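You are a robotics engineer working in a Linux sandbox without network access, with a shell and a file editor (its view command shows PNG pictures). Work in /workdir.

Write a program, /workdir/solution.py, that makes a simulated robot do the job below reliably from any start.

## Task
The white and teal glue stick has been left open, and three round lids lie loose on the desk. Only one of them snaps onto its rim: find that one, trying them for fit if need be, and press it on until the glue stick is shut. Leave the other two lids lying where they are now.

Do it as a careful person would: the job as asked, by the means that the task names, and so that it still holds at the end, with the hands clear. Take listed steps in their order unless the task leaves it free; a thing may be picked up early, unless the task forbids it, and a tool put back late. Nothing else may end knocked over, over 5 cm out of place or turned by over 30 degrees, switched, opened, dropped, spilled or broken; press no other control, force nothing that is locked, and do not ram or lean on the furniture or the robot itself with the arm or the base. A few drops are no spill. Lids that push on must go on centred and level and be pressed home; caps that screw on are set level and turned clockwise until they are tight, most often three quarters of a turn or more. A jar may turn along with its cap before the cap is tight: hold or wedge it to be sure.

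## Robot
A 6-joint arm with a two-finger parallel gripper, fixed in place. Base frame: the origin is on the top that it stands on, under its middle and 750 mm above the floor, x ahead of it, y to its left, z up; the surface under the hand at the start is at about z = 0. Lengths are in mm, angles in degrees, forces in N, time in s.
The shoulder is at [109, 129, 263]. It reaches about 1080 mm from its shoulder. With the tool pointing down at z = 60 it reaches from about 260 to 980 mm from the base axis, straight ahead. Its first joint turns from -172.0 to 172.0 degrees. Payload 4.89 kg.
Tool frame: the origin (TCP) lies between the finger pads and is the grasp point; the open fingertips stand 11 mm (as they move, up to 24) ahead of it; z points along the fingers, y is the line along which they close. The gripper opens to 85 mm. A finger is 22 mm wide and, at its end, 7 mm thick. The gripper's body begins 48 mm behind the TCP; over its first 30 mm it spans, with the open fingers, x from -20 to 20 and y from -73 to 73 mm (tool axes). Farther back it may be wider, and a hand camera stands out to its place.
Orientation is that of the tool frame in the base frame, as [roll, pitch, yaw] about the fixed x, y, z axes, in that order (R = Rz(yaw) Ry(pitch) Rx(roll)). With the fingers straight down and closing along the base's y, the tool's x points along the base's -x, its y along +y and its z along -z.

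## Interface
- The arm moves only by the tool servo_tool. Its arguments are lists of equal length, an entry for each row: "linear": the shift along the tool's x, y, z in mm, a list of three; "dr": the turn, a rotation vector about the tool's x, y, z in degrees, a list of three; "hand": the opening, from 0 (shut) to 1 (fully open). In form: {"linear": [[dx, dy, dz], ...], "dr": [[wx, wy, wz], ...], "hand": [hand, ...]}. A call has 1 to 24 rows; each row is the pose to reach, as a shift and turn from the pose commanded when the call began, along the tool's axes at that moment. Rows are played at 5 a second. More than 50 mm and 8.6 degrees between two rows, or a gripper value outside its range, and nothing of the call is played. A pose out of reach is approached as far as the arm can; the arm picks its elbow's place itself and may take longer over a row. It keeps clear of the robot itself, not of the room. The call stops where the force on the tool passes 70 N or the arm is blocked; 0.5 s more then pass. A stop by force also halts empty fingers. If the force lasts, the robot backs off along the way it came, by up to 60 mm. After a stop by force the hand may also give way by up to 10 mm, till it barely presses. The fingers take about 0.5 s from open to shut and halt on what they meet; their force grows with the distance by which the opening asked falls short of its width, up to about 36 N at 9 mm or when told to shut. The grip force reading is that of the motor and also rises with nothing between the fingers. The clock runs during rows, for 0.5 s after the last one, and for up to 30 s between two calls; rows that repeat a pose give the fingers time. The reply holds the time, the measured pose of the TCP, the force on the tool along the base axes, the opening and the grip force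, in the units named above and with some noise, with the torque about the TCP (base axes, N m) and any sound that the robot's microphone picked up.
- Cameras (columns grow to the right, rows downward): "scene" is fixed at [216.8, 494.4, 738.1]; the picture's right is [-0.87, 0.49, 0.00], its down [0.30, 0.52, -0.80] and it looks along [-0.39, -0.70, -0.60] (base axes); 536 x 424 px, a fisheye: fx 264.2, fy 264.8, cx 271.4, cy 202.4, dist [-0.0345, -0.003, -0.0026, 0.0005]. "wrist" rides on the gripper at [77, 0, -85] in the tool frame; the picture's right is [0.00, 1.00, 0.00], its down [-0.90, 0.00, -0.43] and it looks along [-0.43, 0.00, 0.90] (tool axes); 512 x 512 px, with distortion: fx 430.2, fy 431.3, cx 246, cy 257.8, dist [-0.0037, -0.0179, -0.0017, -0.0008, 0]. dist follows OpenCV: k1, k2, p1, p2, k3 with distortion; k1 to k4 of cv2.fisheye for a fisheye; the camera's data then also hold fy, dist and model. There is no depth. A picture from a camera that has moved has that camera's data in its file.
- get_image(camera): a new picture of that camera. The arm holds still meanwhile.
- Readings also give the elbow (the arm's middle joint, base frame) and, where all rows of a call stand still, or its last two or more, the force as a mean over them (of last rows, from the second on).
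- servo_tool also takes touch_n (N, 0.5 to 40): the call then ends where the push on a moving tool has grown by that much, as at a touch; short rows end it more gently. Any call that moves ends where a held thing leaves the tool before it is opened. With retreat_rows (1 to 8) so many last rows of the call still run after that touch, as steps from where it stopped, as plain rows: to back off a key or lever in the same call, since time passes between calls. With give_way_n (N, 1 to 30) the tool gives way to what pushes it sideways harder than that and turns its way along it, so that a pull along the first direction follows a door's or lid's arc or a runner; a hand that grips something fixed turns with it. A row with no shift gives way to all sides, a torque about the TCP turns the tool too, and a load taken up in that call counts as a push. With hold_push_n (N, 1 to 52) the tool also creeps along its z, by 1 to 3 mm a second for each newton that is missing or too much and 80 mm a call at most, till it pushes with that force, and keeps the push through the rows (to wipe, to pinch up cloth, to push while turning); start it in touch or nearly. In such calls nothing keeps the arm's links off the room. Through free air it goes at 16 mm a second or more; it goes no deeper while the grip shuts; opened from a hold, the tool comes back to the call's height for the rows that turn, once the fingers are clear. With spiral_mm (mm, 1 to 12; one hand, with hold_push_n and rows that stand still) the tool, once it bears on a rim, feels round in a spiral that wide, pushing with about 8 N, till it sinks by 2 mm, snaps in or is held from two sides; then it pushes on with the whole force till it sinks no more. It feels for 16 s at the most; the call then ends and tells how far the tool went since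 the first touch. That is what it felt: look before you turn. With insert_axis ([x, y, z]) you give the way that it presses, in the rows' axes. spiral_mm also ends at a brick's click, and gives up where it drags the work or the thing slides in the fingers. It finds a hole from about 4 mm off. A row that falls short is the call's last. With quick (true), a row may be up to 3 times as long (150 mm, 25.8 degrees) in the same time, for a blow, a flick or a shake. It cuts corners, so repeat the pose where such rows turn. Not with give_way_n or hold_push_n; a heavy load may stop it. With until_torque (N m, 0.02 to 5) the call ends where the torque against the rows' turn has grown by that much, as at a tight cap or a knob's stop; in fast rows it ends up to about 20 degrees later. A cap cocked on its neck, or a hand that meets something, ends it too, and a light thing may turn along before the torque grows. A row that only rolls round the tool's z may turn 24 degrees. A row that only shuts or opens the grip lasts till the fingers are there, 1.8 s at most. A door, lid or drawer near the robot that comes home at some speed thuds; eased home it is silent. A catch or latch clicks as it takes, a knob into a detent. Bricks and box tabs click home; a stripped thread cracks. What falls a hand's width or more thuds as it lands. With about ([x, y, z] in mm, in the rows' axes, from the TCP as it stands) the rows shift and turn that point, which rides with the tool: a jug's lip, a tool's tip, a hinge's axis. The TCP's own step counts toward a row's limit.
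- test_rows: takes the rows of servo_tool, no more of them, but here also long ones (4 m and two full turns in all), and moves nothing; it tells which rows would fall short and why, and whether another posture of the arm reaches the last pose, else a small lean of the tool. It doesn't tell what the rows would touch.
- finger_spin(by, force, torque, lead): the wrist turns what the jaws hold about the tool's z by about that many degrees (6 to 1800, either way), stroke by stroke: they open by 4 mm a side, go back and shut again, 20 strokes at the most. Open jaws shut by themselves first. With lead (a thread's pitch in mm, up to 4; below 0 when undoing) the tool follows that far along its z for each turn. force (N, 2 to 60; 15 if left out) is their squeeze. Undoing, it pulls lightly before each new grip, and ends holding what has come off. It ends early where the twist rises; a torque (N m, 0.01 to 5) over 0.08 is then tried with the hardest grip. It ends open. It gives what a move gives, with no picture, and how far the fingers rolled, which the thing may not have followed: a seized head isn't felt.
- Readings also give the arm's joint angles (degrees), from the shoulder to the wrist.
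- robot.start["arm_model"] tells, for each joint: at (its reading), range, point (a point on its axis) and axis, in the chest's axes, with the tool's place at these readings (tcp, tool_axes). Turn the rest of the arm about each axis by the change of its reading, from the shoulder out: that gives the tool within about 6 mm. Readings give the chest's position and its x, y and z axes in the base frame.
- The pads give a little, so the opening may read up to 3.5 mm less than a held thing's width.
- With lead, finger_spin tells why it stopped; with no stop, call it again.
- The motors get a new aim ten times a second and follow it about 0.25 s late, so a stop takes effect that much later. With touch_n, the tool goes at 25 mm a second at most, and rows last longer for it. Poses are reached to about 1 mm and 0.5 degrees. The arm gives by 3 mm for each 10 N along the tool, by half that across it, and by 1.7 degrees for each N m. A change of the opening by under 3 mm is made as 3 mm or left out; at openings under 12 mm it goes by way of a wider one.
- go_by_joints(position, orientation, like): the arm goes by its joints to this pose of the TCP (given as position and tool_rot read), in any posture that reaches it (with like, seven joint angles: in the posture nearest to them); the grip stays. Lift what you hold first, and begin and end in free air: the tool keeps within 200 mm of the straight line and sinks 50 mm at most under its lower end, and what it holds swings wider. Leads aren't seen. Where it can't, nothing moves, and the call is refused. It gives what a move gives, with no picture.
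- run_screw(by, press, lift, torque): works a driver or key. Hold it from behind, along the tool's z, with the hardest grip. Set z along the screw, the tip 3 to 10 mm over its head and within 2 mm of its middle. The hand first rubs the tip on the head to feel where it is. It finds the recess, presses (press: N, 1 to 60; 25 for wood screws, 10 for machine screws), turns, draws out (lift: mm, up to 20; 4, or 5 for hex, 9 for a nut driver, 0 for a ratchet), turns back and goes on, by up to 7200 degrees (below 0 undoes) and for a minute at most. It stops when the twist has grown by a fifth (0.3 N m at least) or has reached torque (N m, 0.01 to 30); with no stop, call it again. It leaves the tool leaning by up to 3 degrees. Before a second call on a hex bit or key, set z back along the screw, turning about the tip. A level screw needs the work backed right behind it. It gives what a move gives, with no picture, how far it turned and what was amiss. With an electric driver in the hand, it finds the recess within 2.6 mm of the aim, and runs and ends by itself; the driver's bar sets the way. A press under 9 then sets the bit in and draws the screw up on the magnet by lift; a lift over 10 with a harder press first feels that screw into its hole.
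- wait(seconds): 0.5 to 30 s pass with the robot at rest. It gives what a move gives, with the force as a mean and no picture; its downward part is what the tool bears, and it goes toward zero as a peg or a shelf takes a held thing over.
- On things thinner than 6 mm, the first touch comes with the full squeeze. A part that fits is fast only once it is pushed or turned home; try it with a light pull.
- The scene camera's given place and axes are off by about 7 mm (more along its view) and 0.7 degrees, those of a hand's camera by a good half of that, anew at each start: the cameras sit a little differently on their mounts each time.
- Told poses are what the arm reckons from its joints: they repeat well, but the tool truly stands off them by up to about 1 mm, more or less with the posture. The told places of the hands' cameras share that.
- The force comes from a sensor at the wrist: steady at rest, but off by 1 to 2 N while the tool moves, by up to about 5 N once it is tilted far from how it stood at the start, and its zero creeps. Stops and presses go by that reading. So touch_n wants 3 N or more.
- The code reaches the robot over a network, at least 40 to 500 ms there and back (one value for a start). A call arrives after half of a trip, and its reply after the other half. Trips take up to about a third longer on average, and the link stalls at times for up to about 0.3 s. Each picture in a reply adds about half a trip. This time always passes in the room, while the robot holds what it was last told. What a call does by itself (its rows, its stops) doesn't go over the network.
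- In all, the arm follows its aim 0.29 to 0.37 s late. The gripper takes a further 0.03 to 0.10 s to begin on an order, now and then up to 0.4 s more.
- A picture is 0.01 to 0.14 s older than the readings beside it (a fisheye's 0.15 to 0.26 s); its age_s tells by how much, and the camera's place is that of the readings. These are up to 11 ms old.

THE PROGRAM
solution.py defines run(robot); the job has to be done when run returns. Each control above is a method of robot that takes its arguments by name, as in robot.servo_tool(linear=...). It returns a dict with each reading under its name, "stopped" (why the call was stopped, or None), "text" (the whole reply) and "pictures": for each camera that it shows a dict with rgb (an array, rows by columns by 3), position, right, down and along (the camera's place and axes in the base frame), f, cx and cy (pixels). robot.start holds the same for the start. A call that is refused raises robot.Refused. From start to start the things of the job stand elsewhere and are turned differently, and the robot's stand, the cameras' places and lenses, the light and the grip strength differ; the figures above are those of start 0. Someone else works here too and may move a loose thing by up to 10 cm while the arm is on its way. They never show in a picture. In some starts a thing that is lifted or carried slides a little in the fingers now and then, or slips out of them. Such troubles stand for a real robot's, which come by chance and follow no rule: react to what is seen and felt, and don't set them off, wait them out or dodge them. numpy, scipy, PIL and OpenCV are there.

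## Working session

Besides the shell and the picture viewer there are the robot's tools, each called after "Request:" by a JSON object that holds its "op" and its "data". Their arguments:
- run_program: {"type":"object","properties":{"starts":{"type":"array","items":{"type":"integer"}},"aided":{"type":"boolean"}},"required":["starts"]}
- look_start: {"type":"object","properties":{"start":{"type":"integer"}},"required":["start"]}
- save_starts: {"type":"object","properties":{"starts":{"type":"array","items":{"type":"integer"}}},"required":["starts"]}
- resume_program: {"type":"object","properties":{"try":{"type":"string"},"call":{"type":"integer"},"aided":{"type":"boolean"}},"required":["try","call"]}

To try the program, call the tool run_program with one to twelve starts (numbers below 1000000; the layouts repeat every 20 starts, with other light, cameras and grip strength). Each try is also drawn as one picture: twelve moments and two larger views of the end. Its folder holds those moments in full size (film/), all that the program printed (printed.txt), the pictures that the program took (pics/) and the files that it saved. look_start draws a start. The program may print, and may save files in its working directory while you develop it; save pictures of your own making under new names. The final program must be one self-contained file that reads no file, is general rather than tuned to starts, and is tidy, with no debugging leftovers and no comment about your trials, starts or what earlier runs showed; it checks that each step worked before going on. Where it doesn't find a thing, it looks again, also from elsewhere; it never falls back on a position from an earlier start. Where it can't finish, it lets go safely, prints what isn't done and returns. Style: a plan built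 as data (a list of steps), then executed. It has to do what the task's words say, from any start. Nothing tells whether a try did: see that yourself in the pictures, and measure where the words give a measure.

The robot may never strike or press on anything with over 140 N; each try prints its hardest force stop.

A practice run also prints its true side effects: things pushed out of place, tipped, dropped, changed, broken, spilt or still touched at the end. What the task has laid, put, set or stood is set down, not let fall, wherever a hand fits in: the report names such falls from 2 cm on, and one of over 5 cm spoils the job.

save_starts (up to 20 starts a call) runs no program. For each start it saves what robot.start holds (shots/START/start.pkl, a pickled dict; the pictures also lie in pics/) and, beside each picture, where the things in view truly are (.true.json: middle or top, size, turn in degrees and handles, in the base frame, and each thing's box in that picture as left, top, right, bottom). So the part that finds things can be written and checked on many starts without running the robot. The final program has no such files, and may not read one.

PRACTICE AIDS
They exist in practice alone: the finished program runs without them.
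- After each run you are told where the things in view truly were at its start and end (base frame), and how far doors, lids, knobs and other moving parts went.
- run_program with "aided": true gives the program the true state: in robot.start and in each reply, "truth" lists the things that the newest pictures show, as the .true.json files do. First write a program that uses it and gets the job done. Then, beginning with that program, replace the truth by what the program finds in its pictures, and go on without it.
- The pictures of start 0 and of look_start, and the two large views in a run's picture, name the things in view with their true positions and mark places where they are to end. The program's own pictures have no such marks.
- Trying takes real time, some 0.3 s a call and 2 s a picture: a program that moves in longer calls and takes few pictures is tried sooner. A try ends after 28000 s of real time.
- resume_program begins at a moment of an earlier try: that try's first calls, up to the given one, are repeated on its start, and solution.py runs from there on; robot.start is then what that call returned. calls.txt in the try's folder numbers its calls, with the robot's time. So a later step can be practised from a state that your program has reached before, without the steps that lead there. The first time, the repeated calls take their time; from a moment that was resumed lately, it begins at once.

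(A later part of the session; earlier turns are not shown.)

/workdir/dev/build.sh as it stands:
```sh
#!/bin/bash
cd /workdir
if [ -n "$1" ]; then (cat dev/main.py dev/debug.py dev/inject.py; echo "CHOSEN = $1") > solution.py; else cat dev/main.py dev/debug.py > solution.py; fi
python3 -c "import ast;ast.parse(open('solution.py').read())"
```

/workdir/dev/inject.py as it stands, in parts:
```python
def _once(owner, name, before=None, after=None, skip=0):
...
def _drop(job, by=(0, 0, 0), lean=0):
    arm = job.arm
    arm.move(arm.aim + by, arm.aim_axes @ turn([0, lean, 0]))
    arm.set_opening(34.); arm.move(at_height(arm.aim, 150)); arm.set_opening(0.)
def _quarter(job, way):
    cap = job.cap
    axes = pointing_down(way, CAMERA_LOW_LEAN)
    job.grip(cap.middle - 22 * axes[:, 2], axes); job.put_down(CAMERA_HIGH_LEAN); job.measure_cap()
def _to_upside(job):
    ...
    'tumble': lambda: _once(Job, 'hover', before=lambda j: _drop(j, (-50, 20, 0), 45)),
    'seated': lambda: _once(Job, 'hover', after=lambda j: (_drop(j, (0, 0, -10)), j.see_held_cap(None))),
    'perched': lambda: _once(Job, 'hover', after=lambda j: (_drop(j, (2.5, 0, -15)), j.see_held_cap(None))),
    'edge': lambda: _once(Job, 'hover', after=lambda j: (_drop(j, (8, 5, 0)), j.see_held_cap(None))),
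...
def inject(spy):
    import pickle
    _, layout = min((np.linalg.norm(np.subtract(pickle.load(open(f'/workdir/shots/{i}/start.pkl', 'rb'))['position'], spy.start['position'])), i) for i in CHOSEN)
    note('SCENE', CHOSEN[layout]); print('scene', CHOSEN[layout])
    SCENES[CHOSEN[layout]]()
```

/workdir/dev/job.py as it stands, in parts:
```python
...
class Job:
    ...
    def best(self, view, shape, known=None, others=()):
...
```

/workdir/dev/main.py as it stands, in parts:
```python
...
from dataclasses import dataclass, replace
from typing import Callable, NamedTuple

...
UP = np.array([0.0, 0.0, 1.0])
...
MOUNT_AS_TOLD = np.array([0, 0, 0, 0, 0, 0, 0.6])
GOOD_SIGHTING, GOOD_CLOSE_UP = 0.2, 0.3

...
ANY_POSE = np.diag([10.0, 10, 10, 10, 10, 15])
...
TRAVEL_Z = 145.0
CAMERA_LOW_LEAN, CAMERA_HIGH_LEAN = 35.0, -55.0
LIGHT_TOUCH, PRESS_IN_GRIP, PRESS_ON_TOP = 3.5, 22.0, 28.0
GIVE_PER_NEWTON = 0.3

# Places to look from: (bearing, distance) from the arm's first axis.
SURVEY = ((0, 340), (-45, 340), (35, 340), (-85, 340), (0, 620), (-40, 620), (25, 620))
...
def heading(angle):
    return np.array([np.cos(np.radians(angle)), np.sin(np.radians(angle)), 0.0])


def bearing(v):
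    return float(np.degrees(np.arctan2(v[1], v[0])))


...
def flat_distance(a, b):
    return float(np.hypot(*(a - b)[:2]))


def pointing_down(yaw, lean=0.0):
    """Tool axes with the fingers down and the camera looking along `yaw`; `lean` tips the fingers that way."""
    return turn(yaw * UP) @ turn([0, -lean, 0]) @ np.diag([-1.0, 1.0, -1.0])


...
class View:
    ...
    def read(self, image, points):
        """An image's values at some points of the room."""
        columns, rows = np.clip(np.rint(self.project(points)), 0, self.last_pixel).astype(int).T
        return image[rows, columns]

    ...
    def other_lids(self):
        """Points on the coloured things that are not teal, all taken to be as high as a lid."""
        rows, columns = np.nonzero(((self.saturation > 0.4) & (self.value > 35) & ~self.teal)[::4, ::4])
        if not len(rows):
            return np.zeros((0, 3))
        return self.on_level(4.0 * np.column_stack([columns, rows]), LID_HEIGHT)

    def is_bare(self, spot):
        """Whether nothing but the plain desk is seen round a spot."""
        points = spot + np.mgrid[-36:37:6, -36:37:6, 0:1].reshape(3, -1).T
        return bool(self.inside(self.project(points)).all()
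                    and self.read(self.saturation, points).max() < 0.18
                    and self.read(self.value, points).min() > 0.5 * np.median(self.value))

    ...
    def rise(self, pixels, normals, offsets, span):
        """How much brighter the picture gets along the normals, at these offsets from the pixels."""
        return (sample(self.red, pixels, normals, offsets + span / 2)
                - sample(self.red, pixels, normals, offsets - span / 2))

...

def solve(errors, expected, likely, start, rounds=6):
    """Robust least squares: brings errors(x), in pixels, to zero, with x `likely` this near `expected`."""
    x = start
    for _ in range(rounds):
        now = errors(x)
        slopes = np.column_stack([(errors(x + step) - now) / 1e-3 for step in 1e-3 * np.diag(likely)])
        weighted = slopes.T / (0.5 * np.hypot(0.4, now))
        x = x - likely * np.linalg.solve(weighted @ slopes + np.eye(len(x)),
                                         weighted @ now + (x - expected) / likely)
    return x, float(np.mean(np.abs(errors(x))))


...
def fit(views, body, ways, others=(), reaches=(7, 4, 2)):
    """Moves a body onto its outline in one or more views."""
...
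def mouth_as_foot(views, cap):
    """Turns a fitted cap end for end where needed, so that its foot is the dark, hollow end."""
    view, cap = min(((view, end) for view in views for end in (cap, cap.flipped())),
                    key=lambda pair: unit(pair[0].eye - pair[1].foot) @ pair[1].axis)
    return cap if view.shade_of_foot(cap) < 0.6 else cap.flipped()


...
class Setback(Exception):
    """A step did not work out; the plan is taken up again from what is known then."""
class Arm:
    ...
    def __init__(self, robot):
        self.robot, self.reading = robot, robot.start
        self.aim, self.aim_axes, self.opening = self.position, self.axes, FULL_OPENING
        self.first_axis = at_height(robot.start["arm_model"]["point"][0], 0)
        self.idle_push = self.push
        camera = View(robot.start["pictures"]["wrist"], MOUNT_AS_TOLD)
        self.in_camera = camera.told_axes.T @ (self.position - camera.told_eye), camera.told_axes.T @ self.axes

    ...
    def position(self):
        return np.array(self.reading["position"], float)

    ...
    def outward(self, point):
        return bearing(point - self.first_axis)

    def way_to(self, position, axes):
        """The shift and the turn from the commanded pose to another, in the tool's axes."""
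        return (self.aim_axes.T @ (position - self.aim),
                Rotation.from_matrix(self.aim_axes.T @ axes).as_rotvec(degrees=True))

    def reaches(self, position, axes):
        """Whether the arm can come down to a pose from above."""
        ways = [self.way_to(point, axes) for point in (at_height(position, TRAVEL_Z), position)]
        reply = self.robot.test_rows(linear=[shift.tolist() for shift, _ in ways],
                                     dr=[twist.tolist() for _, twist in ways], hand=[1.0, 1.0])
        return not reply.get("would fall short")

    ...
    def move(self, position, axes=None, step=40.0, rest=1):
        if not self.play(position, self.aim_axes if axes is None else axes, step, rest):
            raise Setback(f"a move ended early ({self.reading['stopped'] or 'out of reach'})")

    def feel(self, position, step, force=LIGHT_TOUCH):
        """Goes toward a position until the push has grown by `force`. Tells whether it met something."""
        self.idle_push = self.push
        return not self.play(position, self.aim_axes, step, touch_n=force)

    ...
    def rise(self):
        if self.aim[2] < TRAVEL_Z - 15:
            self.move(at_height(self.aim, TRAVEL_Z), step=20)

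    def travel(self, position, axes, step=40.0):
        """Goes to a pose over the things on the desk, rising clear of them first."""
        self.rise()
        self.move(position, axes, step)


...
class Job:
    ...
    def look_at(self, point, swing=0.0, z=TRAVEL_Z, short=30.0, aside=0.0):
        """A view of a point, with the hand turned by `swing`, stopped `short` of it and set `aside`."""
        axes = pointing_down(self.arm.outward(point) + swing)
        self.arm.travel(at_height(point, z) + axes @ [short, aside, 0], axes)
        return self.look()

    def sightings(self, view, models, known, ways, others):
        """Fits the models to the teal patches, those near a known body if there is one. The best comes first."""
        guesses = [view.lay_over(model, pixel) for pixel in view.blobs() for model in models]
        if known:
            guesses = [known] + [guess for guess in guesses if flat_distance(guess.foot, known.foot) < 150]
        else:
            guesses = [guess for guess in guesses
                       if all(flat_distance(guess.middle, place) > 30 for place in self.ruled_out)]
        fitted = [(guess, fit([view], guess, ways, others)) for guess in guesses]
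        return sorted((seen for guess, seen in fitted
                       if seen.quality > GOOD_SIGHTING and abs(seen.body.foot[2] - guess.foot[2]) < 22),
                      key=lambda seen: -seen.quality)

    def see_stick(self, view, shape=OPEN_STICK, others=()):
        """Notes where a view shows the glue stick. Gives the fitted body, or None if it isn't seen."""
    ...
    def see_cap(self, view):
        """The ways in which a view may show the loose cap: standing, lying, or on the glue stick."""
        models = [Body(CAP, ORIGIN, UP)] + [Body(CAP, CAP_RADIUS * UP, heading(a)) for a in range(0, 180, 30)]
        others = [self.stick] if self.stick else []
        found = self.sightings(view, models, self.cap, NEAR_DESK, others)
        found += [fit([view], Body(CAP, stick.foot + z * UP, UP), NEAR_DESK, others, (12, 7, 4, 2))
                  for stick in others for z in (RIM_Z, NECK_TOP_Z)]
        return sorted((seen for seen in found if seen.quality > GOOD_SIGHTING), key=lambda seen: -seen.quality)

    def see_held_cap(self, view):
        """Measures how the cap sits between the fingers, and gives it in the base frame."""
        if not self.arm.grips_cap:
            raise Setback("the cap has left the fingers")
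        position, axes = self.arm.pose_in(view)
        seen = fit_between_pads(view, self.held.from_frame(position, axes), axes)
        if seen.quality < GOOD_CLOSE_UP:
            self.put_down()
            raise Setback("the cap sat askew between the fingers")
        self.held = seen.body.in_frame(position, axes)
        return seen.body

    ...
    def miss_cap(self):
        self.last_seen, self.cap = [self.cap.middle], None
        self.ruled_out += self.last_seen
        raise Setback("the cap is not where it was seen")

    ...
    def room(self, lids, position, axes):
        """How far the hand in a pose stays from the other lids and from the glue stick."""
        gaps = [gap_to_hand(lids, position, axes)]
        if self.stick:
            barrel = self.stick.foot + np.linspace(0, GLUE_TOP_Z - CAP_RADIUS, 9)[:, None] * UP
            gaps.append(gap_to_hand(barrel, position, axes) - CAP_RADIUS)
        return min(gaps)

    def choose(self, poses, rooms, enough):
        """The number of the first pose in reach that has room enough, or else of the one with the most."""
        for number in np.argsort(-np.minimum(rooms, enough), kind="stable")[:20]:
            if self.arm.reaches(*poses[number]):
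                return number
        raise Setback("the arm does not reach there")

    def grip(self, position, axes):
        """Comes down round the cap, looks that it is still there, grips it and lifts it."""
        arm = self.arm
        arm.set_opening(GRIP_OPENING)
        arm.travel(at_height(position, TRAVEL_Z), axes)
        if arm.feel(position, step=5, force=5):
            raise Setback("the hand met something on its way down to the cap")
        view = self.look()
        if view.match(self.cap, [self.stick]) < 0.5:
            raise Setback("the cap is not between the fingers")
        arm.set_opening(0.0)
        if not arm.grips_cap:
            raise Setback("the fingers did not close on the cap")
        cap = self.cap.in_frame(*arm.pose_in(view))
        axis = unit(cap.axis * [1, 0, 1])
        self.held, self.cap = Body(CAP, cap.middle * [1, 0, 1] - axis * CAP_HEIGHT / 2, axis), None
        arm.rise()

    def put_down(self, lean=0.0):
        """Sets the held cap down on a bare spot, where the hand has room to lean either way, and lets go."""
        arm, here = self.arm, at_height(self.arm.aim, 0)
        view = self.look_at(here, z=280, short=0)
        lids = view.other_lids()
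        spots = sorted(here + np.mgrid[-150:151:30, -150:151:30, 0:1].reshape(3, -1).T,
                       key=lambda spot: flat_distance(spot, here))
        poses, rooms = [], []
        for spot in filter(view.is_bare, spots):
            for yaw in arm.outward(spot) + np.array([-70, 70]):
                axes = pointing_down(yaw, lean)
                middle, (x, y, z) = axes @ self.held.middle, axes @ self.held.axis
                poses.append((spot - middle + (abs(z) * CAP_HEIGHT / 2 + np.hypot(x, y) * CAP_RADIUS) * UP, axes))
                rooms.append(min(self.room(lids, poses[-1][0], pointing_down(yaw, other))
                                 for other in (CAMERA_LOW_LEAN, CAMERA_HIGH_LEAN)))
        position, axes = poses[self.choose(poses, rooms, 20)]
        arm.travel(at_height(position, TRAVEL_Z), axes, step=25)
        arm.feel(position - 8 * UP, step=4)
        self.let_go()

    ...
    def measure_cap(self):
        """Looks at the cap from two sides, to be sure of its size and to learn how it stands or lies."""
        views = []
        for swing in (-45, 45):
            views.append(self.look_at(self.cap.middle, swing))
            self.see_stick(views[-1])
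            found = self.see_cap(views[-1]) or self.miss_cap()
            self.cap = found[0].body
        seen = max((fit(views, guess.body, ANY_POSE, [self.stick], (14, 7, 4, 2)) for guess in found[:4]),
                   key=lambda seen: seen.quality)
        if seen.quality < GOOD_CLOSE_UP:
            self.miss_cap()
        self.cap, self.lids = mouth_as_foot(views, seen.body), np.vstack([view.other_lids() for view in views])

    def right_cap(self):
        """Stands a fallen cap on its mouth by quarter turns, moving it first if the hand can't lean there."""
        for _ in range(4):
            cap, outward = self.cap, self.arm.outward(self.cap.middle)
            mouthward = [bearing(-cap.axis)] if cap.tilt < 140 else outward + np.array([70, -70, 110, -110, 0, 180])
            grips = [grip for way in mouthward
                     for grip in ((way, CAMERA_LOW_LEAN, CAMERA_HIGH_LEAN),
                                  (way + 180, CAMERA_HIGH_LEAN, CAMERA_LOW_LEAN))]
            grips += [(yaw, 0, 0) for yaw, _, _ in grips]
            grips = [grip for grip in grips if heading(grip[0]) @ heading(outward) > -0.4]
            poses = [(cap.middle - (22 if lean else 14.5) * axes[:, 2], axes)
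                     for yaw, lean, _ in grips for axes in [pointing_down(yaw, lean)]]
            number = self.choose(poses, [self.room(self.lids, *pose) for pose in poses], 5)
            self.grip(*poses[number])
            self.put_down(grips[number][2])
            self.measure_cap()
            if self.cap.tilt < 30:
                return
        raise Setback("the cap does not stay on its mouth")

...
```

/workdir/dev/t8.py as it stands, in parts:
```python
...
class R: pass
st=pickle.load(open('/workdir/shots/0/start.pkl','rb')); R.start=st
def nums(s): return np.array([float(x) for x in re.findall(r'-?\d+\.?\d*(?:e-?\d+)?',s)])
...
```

```bash
cd /workdir; python3 - <<'E'
import pickle
st=pickle.load(open('shots/0/start.pkl','rb')); print(st['arm_model']['point'][:2])
s=open('dev/main.py').read()
def rep(a,b):
    global s
    assert s.count(a)==1,(s.count(a),a)
    s=s.replace(a,b)
rep('''    def way_to(self, position, axes):''','''    def swing(self, position, axes):
        """How far the hand in a pose is turned from looking outward."""
        return (bearing(axes[:, 1]) - self.outward(position) + 90) % 360 - 180

    def way_to(self, position, axes):''')
rep('''        """Goes to a pose over the things on the desk, rising clear of them first."""
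        self.rise()
''','''        """Goes to a pose over the things on the desk: clear of them, and turning the way that the wrist can."""
        self.rise()
        if abs(self.swing(position, axes) - self.swing(self.aim, self.aim_axes)) > 150:
            self.move(self.aim, pointing_down(self.outward(self.aim)), rest=0)
''')
rep('''        for number in np.argsort(-np.minimum(rooms, enough), kind="stable")[:20]:
            if self.arm.reaches(*poses[number]):
                return number
        raise Setback("the arm does not reach there")''','''        for number in np.argsort(-np.minimum(rooms, enough), kind="stable")[:25]:
            if rooms[number] > -2 and self.arm.reaches(*poses[number]):
                return number
        raise Setback("the hand has no clear way there")''')
rep('''        if arm.feel(position, step=5, force=5):
            raise Setback("the hand met something on its way down to the cap")
''','''        if arm.feel(position, step=5, force=5):
            if arm.position[2] > position[2] + 3:
                raise Setback("the hand met something on its way down to the cap")
            arm.move(arm.aim + 2 * UP)
''')
rep('''        view = self.look_at(here, z=280, short=0)
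''','''        view = self.look_at(here, z=200, short=0)
''')
rep('''        spots = sorted(here + np.mgrid[-150:151:30, -150:151:30, 0:1].reshape(3, -1).T,
                       key=lambda spot: flat_distance(spot, here))
        poses, rooms = [], []
        for spot in filter(view.is_bare, spots):
''','''        spots = [spot for spot in here + np.mgrid[-150:151:30, -150:151:30, 0:1].reshape(3, -1).T
                 if 360 < flat_distance(spot, arm.first_axis) < 850 and view.is_bare(spot)]
        poses, rooms = [], []
        for spot in sorted(spots, key=lambda spot: flat_distance(spot, here)):
''')
rep('''        for swing in (-45, 45):
            views.append(self.look_at(self.cap.middle, swing))
            self.see_stick(views[-1])
            found = self.see_cap(views[-1]) or self.miss_cap()
            self.cap = found[0].body
        seen = max((fit(views, guess.body, ANY_POSE, [self.stick], (14, 7, 4, 2)) for guess in found[:4]),
                   key=lambda seen: seen.quality)
        if seen.quality < GOOD_CLOSE_UP:
            self.miss_cap()
        self.cap, self.lids = mouth_as_foot(views, seen.body), np.vstack([view.other_lids() for view in views])
''','''        for swing in (-55, 55, 0):
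            view = self.look_at(self.cap.middle, swing)
            self.see_stick(view)
            found = self.see_cap(view)
            for pair in [(earlier, view) for earlier in views]:
                seen = best(fit(pair, guess.body, ANY_POSE, [self.stick], (14, 7, 4, 2)) for guess in found[:4])
                if seen:
                    self.cap = mouth_as_foot(pair, seen[0].body)
                    self.lids = np.vstack([each.other_lids() for each in pair])
                    return
            if found:
                self.cap = found[0].body
                views.append(view)
        self.miss_cap()
''')
rep('''def solve(errors,''','''def best(sightings):
    """The sightings that fit well enough, the best first."""
    return sorted((seen for seen in sightings if seen.quality > GOOD_SIGHTING), key=lambda seen: -seen.quality)


def solve(errors,''')
rep('''        return sorted((seen for guess, seen in fitted
                       if seen.quality > GOOD_SIGHTING and abs(seen.body.foot[2] - guess.foot[2]) < 22),
                      key=lambda seen: -seen.quality)''','''        return best(seen for guess, seen in fitted if abs(seen.body.foot[2] - guess.foot[2]) < 22)''')
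rep('''        return sorted((seen for seen in found if seen.quality > GOOD_SIGHTING), key=lambda seen: -seen.quality)''','''        return best(found)''')
rep('''            cap, outward = self.cap, self.arm.outward(self.cap.middle)
            mouthward = [bearing(-cap.axis)] if cap.tilt < 140 else outward + np.array([70, -70, 110, -110, 0, 180])
            grips = [grip for way in mouthward
                     for grip in ((way, CAMERA_LOW_LEAN, CAMERA_HIGH_LEAN),
                                  (way + 180, CAMERA_HIGH_LEAN, CAMERA_LOW_LEAN))]
            grips += [(yaw, 0, 0) for yaw, _, _ in grips]
            grips = [grip for grip in grips if heading(grip[0]) @ heading(outward) > -0.4]
            poses = [(cap.middle - (22 if lean else 14.5) * axes[:, 2], axes)
                     for yaw, lean, _ in grips for axes in [pointing_down(yaw, lean)]]
            number = self.choose(poses, [self.room(self.lids, *pose) for pose in poses], 5)
            self.grip(*poses[number])
            self.put_down(grips[number][2])
''','''            cap, outward = self.cap, self.arm.outward(self.cap.middle)
            mouthward = [bearing(-cap.axis)] if cap.tilt < 140 else outward + np.array([70, -70, 0, 180])
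            poses, later_leans = [], []
            for (about, lean, later_lean), way in product(TURNING_GRIPS, mouthward):
                axes = pointing_down(way + about, lean)
                if abs(self.arm.swing(cap.middle, axes)) < 120:
                    poses.append((cap.middle - (13.5 + 0.15 * abs(lean)) * axes[:, 2], axes))
                    later_leans.append(later_lean)
            number = self.choose(poses, [self.room(self.lids, *pose) for pose in poses], 5)
            self.grip(*poses[number])
            self.put_down(later_leans[number])
''')
rep('''CAMERA_LOW_LEAN, CAMERA_HIGH_LEAN = 35.0, -55.0
''','')
rep('''# Places to look from''','''# Grips on a fallen cap: (yaw from the way its mouth points, lean to take it, lean to set it down).
# The first two give it a quarter turn; the others only move it.
LEAN_AHEAD, LEAN_BACK = 35.0, -55.0
TURNING_GRIPS = ((0, LEAN_AHEAD, LEAN_BACK), (180, LEAN_BACK, LEAN_AHEAD), (0, 0, 0), (180, 0, 0),
                 (0, -25, -25), (180, -25, -25), (0, 25, 25), (180, 25, 25))
# Places to look from''')
rep("for other in (CAMERA_LOW_LEAN, CAMERA_HIGH_LEAN)))","for other in (LEAN_AHEAD, lean, LEAN_BACK)))")
rep("from typing import","from itertools import product\nfrom typing import")
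rep("GOOD_SIGHTING, GOOD_CLOSE_UP = 0.2, 0.3","GOOD_SIGHTING, GOOD_HOLD = 0.2, 0.3")
rep("seen.quality < GOOD_CLOSE_UP","seen.quality < GOOD_HOLD")
open('dev/main.py','w').write(s)
s=open('dev/inject.py').read()
s=s.replace('CAMERA_LOW_LEAN','LEAN_AHEAD').replace('CAMERA_HIGH_LEAN','LEAN_BACK').replace('22 * axes','19.5 * axes')
s=s.replace("'seated': lambda: _once(Job, 'hover', after=lambda j: (_drop(j, (0, 0, -10)), j.see_held_cap(None))),","'seated': lambda: _once(Job, 'slip_on', after=lambda j: (_drop(j), j.see_held_cap(None))),")
s=s.replace("_drop(j, (2.5, 0, -15))","_drop(j, (2, 0, -31))")
open('dev/inject.py','w').write(s)
E
dev/build.sh "{13:'seated',14:'perched',12:'upside',9:'lying'}"
```

```text
[[60.0, 0.0, 0.0], [109.3, 128.9, 0.0]]
```

Request:
{"op": "run_program", "data": {"starts": [13,14,12,9], "aided": true}}

```text
start 13: the program ran to its end; ended at 180 s after 93 calls; force stops 0; side effects: none; picture: runs/019_start13/film.png
truly, at the start (base frame, mm): glue stick middle [393.0, -19.0, 41.0], turned 174.0 degrees; self-adhesive button middle [475.0, 271.0, 4.0], turned 20.0 degrees; short piece of twine middle [463.0, 291.0, 3.0]; glue stick cap middle [570.0, 10.0, 18.0], turned 0.0 degrees; heart sticker middle [500.0, 303.0, 2.0], turned 0.0 degrees; lid middle [320.0, 59.0, 8.0], turned 0.0 degrees; lid middle [670.0, 79.0, 8.0], turned 0.0 degrees; long piece of twine middle [580.0, 328.0, 5.0]; scrapbook page middle [520.0, 346.0, 2.0], turned -5.0 degrees; ticket booth sticker middle [631.0, 333.0, 6.0], turned 0.0 degrees; star sticker middle [450.0, 453.0, 3.0], turned 0.0 degrees
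truly, at the end (base frame, mm): glue stick middle [393.0, -19.0, 41.0], turned 174.0 degrees; glue stick cap middle [393.0, -19.0, 80.0], turned -158.0 degrees; lid middle [320.0, 59.0, 8.0], turned 0.0 degrees; lid middle [670.0, 79.0, 8.0], turned 0.0 degrees; self-adhesive button middle [475.0, 271.0, 4.0], turned 20.0 degrees; short piece of twine middle [463.0, 291.0, 3.0]; heart sticker middle [500.0, 303.0, 2.0], turned 0.0 degrees; long piece of twine middle [580.0, 328.0, 5.0]; scrapbook page middle [520.0, 346.0, 2.0], turned -5.0 degrees
scene seated
Could not take the cap: a move ended early (stopped in row 6: the held thing left the tool; the commanded pose is now the measured one).
Could not slip the cap over the neck: the cap has left the fingers.
The glue stick is shut.

start 14: the program ran to its end; ended at 93 s after 52 calls; force stops 0; side effects: none; picture: runs/019_start14/film.png
truly, at the start (base frame, mm): lid middle [670.0, 132.0, 8.0], turned 0.0 degrees; glue stick cap middle [570.0, 10.0, 18.0], turned 0.0 degrees; self-adhesive button middle [475.0, 271.0, 4.0], turned 20.0 degrees; long piece of twine middle [580.0, 328.0, 5.0]; ticket booth sticker middle [631.0, 333.0, 6.0], turned 0.0 degrees; heart sticker middle [500.0, 303.0, 2.0], turned 0.0 degrees; scrapbook page middle [520.0, 346.0, 2.0], turned -5.0 degrees; short piece of twine middle [463.0, 291.0, 3.0]; self-adhesive button middle [835.0, 320.0, 3.0], turned 0.0 degrees
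truly, at the end (base frame, mm): glue stick middle [367.0, -9.0, 41.0], turned 176.0 degrees; glue stick cap middle [367.0, -9.0, 80.0], turned -3.0 degrees; lid middle [320.0, 112.0, 8.0], turned 0.0 degrees; self-adhesive button middle [475.0, 271.0, 4.0], turned 20.0 degrees; short piece of twine middle [463.0, 291.0, 3.0]; lid middle [670.0, 132.0, 8.0], turned 0.0 degrees; heart sticker middle [500.0, 303.0, 2.0], turned 0.0 degrees; long piece of twine middle [580.0, 328.0, 5.0]; scrapbook page middle [520.0, 346.0, 2.0], turned -5.0 degrees
scene perched
Could not slip the cap over the neck: the cap has left the fingers.
The glue stick is shut.

start 12: the program ran to its end; ended at 214 s after 118 calls; force stops 0; side effects: none; picture: runs/019_start12/film.png
truly, at the start (base frame, mm): glue stick middle [371.0, 111.0, 41.0], turned -168.0 degrees
truly, at the end (base frame, mm): glue stick middle [371.0, 111.0, 41.0], turned -168.0 degrees; glue stick cap middle [371.0, 111.0, 80.0], turned 109.0 degrees; lid middle [511.0, 30.0, 8.0], turned 0.0 degrees; self-adhesive button middle [475.0, 271.0, 4.0], turned 20.0 degrees; short piece of twine middle [463.0, 291.0, 3.0]; film strip paper middle [210.0, 243.0, 0.0], its own corners [[202.0, 216.0, 0.0], [234.0, 227.0, 0.0], [219.0, 270.0, 0.0], [186.0, 260.0, 0.0]], 100% lying open; paper camera middle [188.0, 243.0, 2.0], its own corners [[166.0, 225.0, 2.0], [192.0, 214.0, 2.0], [210.0, 261.0, 2.0], [185.0, 272.0, 3.0]], 100% lying open; lid middle [161.0, 10.0, 8.0], turned 0.0 degrees; heart sticker middle [500.0, 303.0, 2.0], turned 0.0 degrees; black paper offcut middle [164.0, 216.0, 0.0], its own corners [[157.0, 175.0, 0.0], [199.0, 208.0, 0.0], [175.0, 254.0, 0.0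], [123.0, 226.0, 0.0]], 100% lying open; brown tape roll middle [264.0, 337.0, 3.0], turned 0.0 degrees; round paper tag middle [171.0, 277.0, 3.0], its own corners [[152.0, 257.0, 2.0], [192.0, 257.0, 3.0], [190.0, 297.0, 4.0], [149.0, 297.0, 3.0]], 100% lying open; seat ticket middle [139.0, 242.0, 2.0], its own corners [[117.0, 230.0, 2.0], [164.0, 235.0, 2.0], [161.0, 252.0, 2.0], [114.0, 251.0, 2.0]], 100% lying open; white tape roll middle [132.0, 244.0, 7.0], turned 0.0 degrees; backing card middle [148.0, 269.0, 2.0], its own corners [[77.0, 222.0, 1.0], [204.0, 208.0, 1.0], [220.0, 314.0, 3.0], [89.0, 331.0, 4.0]], 100% lying open; paper ticket middle [131.0, 245.0, 2.0], its own corners [[123.0, 226.0, 2.0], [153.0, 245.0, 2.0], [140.0, 264.0, 3.0], [110.0, 244.0, 2.0]], 100% lying open
scene upside
Could not measure the cap: a move ended early (stopped in row 11: the held thing left the tool; the commanded pose is now the measured one).
Could not stand the cap up: a move ended early (stopped in row 11: the held thing left the tool; the commanded pose is now the measured one).
The glue stick is shut.

start 9: the program ran to its end; ended at 217 s after 118 calls; force stops 0; side effects: none; picture: runs/019_start9/film.png
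truly, at the start (base frame, mm): glue stick middle [355.0, -53.0, 41.0], turned 45.0 degrees; lid middle [270.0, -52.0, 8.0], turned 0.0 degrees; glue stick cap middle [520.0, 10.0, 18.0], turned 0.0 degrees
truly, at the end (base frame, mm): glue stick middle [355.0, -53.0, 41.0], turned 44.0 degrees; glue stick cap middle [355.0, -53.0, 80.0], turned -110.0 degrees; lid middle [270.0, -52.0, 8.0], turned 0.0 degrees; lid middle [620.0, -32.0, 8.0], turned 0.0 degrees; brown tape roll middle [214.0, 337.0, 3.0], turned 0.0 degrees
scene lying
Could not measure the cap: a move ended early (stopped in row 10: the held thing left the tool; the commanded pose is now the measured one).
Could not stand the cap up: a move ended early (stopped in row 9: the held thing left the tool; the commanded pose is now the measured one).
The glue stick is shut.
```

```bash
cd /workdir; for s in 13 14 12 9; do echo "--- $s"; sed -n '/INJECT/,/== press the cap home/p' runs/019_start$s/log.txt | grep -vE "sightings|picture $|between|offset|gripped|see_held|== (free|find)" | uniq | cut -c1-125 | head -34; done
```

```text
--- 13
INJECT after slip_on
setback: Setback('the cap has left the fingers')
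[77] picture [('ick', [393.0, -19.0, 41.0], 0), ('cap', [393.0, -19.0, 81.0], 0)]
== measure the cap
  fit [392.54 -19.11  63.42] [-0.  0.  1.] q0.64
  fit [440.1    9.37  26.62] [-0.79  0.61  0.  ] q0.00
  fit [440.23   9.5   26.52] [-0.79  0.61  0.  ] q0.00
  shade_of_foot 0.92
== see the cap on the rim
== press on the cap's top
[87] t=170.9 heard=snap pos=[392.5, -20.2, 120.9] F=[-0.5, -0.3, 3.0] w=0.0 stopped=stopped in row 17: the force on the tool 
  press True snapped=True pos=[392.5 -20.2 120.9] push=3.0
[93] picture [('ick', [393.0, -19.0, 41.0], 0), ('cap', [393.0, -19.0, 80.0], 0)]
--- 14
INJECT after hover
setback: Setback('the cap has left the fingers')
[36] picture [('ick', [367.0, -9.0, 41.0], 0), ('cap', [367.0, -9.0, 81.0], 0)]
== measure the cap
  fit [367.1   -8.42  63.31] [ 0.   -0.01  1.  ] q0.52
  shade_of_foot 0.96
== see the cap on the rim
== press on the cap's top
[46] t=84.4 heard=snap pos=[367.6, -9.4, 121.0] F=[1.0, 0.3, 4.1] w=0.0 stopped=stopped in row 17: the force on the tool chan
  press True snapped=True pos=[367.6  -9.4 121. ] push=4.1
[52] picture [('ick', [367.0, -9.0, 41.0], 0), ('cap', [367.0, -9.0, 80.0], 0)]
--- 12
INJECT after measure_cap
[22] picture [('ick', [371.0, 111.0, 41.0], 0), ('cap', [565.0, 0.0, 182.0], 35)]
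  choose 2 of 42 room 25.7 at [601.46 -14.55  23.14] z-axis [-0.28  0.77 -0.57]
[25] t=48.6 heard=None pos=[601.3, -14.6, 62.8] F=[-0.6, -0.2, 0.0] w=0.0 stopped=stopped in row 22: the held thing left the 
[32] picture [('ick', [371.0, 111.0, 41.0], 0), ('cap', [572.0, 51.0, 13.0], 90)]
  fit [579.69  36.25  11.45] [-0.42  0.91 -0.02] q0.53
  fit [579.66  36.23  11.53] [-0.42  0.91 -0.02] q0.52
  shade_of_foot 0.37
[41] t=80.1 heard=thud pos=[577.0, 42.5, 183.2] F=[-0.9, -0.5, -0.7] w=0.0 stopped=stopped in row 11: the held thing left the
setback: Setback('a move ended early (stopped in row 11: the held thing left the tool; the commanded pose is now the measured
[45] picture [('ick', [371.0, 111.0, 41.0], 0), ('cap', [631.0, 180.0, 13.0], 89)]
== measure the cap
  fit [620.24 165.91  13.2 ] [ 0.56  0.83 -0.02] q0.48
  fit [620.24 165.91  13.2 ] [ 0.56  0.83 -0.02] q0.47
  shade_of_foot 0.28
== stand the cap up
  choose 0 of 4 room 0.0 at [640.02 195.46  25.27] z-axis [-0.46 -0.68 -0.57]
[58] picture [('ick', [371.0, 111.0, 41.0], 0), ('cap', [640.0, 195.0, 178.0], 34)]
  choose 1 of 32 room 27.3 at [638.55 123.22  36.19] z-axis [ 0.07  0.57 -0.82]
[60] t=112.6 heard=thud pos=[638.9, 122.9, 145.3] F=[-1.3, -0.1, -0.8] w=0.0 stopped=stopped in row 11: the held thing left t
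setback: Setback('a move ended early (stopped in row 11: the held thing left the tool; the commanded pose is now the measured
[64] picture [('ick', [371.0, 111.0, 41.0], 0), ('cap', [637.0, 91.0, 13.0], 90)]
== measure the cap
  fit [622.34  83.06  12.27] [0.83 0.55 0.01] q0.51
  fit [622.33  83.08  12.29] [0.83 0.55 0.  ] q0.51
  shade_of_foot 0.74
== stand the cap up
  choose 0 of 4 room 16.8 at [628.16  86.95  27.73] z-axis [ 0.48  0.32 -0.82]
[77] picture [('ick', [371.0, 111.0, 41.0], 0), ('cap', [628.0, 87.0, 184.0], 55)]
  choose 5 of 60 room 24.2 at [631.84  71.42  28.14] z-axis [-0.2  -0.79 -0.57]
[81] t=154.8 heard=None pos=[631.8, 71.6, 27.8] F=[-0.4, 1.4, 3.0] w=24.8 stopped=stopped in row 8: the force on the tool cha
[89] picture [('ick', [371.0, 111.0, 41.0], 0), ('cap', [628.0, 58.0, 18.0], 0)]
  fit [628.2   59.18  -1.03] [0.01 0.01 1.  ] q0.45
  fit [628.2   59.18  -1.03] [0.01 0.01 1.  ] q0.47
--- 9
INJECT after measure_cap
[22] picture [('ick', [355.0, -53.0, 41.0], 0), ('cap', [517.0, -2.0, 180.0], 35)]
  choose 2 of 72 room 20.5 at [491.38 -16.83  25.08] z-axis [-0.28  0.77 -0.57]
[24] t=42.9 heard=thud pos=[494.6, -14.8, 151.1] F=[0.8, 0.6, -1.5] w=0.0 stopped=stopped in row 10: the held thing left the 
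setback: Setback('a move ended early (stopped in row 10: the held thing left the tool; the commanded pose is now the measured
[28] picture [('ick', [355.0, -53.0, 41.0], 0), ('cap', [478.0, 53.0, 13.0], 90)]
== measure the cap
  fit [488.39  38.17  10.62] [-0.61  0.79  0.06] q0.52
  shade_of_foot 0.35
== stand the cap up
  choose 0 of 4 room 20.1 at [488.45  38.09  24.13] z-axis [-0.5   0.65 -0.57]
[41] t=76.4 heard=thud pos=[488.5, 37.9, 191.7] F=[0.4, 0.1, -0.4] w=0.0 stopped=stopped in row 9: the held thing left the to
setback: Setback('a move ended early (stopped in row 9: the held thing left the tool; the commanded pose is now the measured 
[45] picture [('ick', [355.0, -53.0, 41.0], 0), ('cap', [491.0, 65.0, 18.0], 180)]
== measure the cap
  fit [490.75  63.86  -0.48] [0.01 0.01 1.  ] q0.45
  fit [486.46  54.75  -1.38] [0.46 0.87 0.21] q0.01
  shade_of_foot 0.10
== stand the cap up
  choose 0 of 24 room 44.4 at [488.78  53.43  32.63] z-axis [ 0.11  0.56 -0.82]
[58] picture [('ick', [355.0, -53.0, 41.0], 0), ('cap', [490.0, 54.0, 180.0], 145)]
  choose 1 of 62 room 25.9 at [492.24  68.53  24.77] z-axis [-0.18 -0.8  -0.57]
[62] t=118.0 heard=None pos=[492.7, 68.8, 25.0] F=[0.5, 0.1, 1.5] w=24.5 stopped=stopped in row 9: the force on the tool chan
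[69] picture [('ick', [355.0, -53.0, 41.0], 0), ('cap', [488.0, 54.0, 13.0], 90)]
  fit [492.74  70.22  11.58] [-0.25 -0.97 -0.  ] q0.69
  fit [483.85  36.09  11.74] [ 0.25  0.97 -0.  ] q0.66
  shade_of_foot 0.71
  choose 0 of 8 room 41.1 at [485.63  42.61  26.88] z-axis [ 0.14  0.56 -0.82]
[80] picture [('ick', [355.0, -53.0, 41.0], 0), ('cap', [486.0, 43.0, 185.0], 59)]
  choose 0 of 64 room 25.5 at [492.34  28.67  29.33] z-axis [-0.36  0.74 -0.57]
[84] t=163.4 heard=None pos=[491.8, 29.1, 27.8] F=[1.1, 0.8, -0.1] w=24.5 stopped=stopped in row 8: the force on the tool cha
[91] picture [('ick', [355.0, -53.0, 41.0], 0), ('cap', [488.0, 38.0, 18.0], 0)]
  fit [487.31  37.12  -1.25] [0.01 0.   1.  ] q0.49
  fit [487.31  37.12  -1.25] [0.01 0.   1.  ] q0.50
```

```bash
cd /workdir; ls; ls dev runs | head -120; wc -l dev/main.py
```

```text
dev
pics
runs
shots
solution.py
start0
dev:
base.py
build.sh
debug.py
e1.py
e2.py
e3.py
e4.py
e5.py
e6.py
e7.py
inhand.py
inject.py
job.py
job_v2.py
load.py
m.py
main.py
sum.sh
t1.py
t2.py
t3.py
t4.py
t5.py
t6.py
t7.py
t8.py
vision.py
vision_v2.py

runs:
002_start0
003_start0
003_start1
003_start2
004_start2
005_start2
006_start2
007_start0
008_start0
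008_start16
008_start19
009_start1
010_start10
010_start3
010_start4
010_start6
010_start8
010_start9
011_start11
011_start12
011_start13
011_start14
011_start5
011_start7
012_start5
013_start5
014_start5
015_start5
016_start15
016_start17
016_start18
016_start20
016_start21
016_start22
016_start23
016_start24
016_start26
016_start28
016_start29
016_start36
017_start12
017_start24
018_start13
018_start14
018_start17
018_start9
019_start12
019_start13
019_start14
019_start9
922 dev/main.py
```

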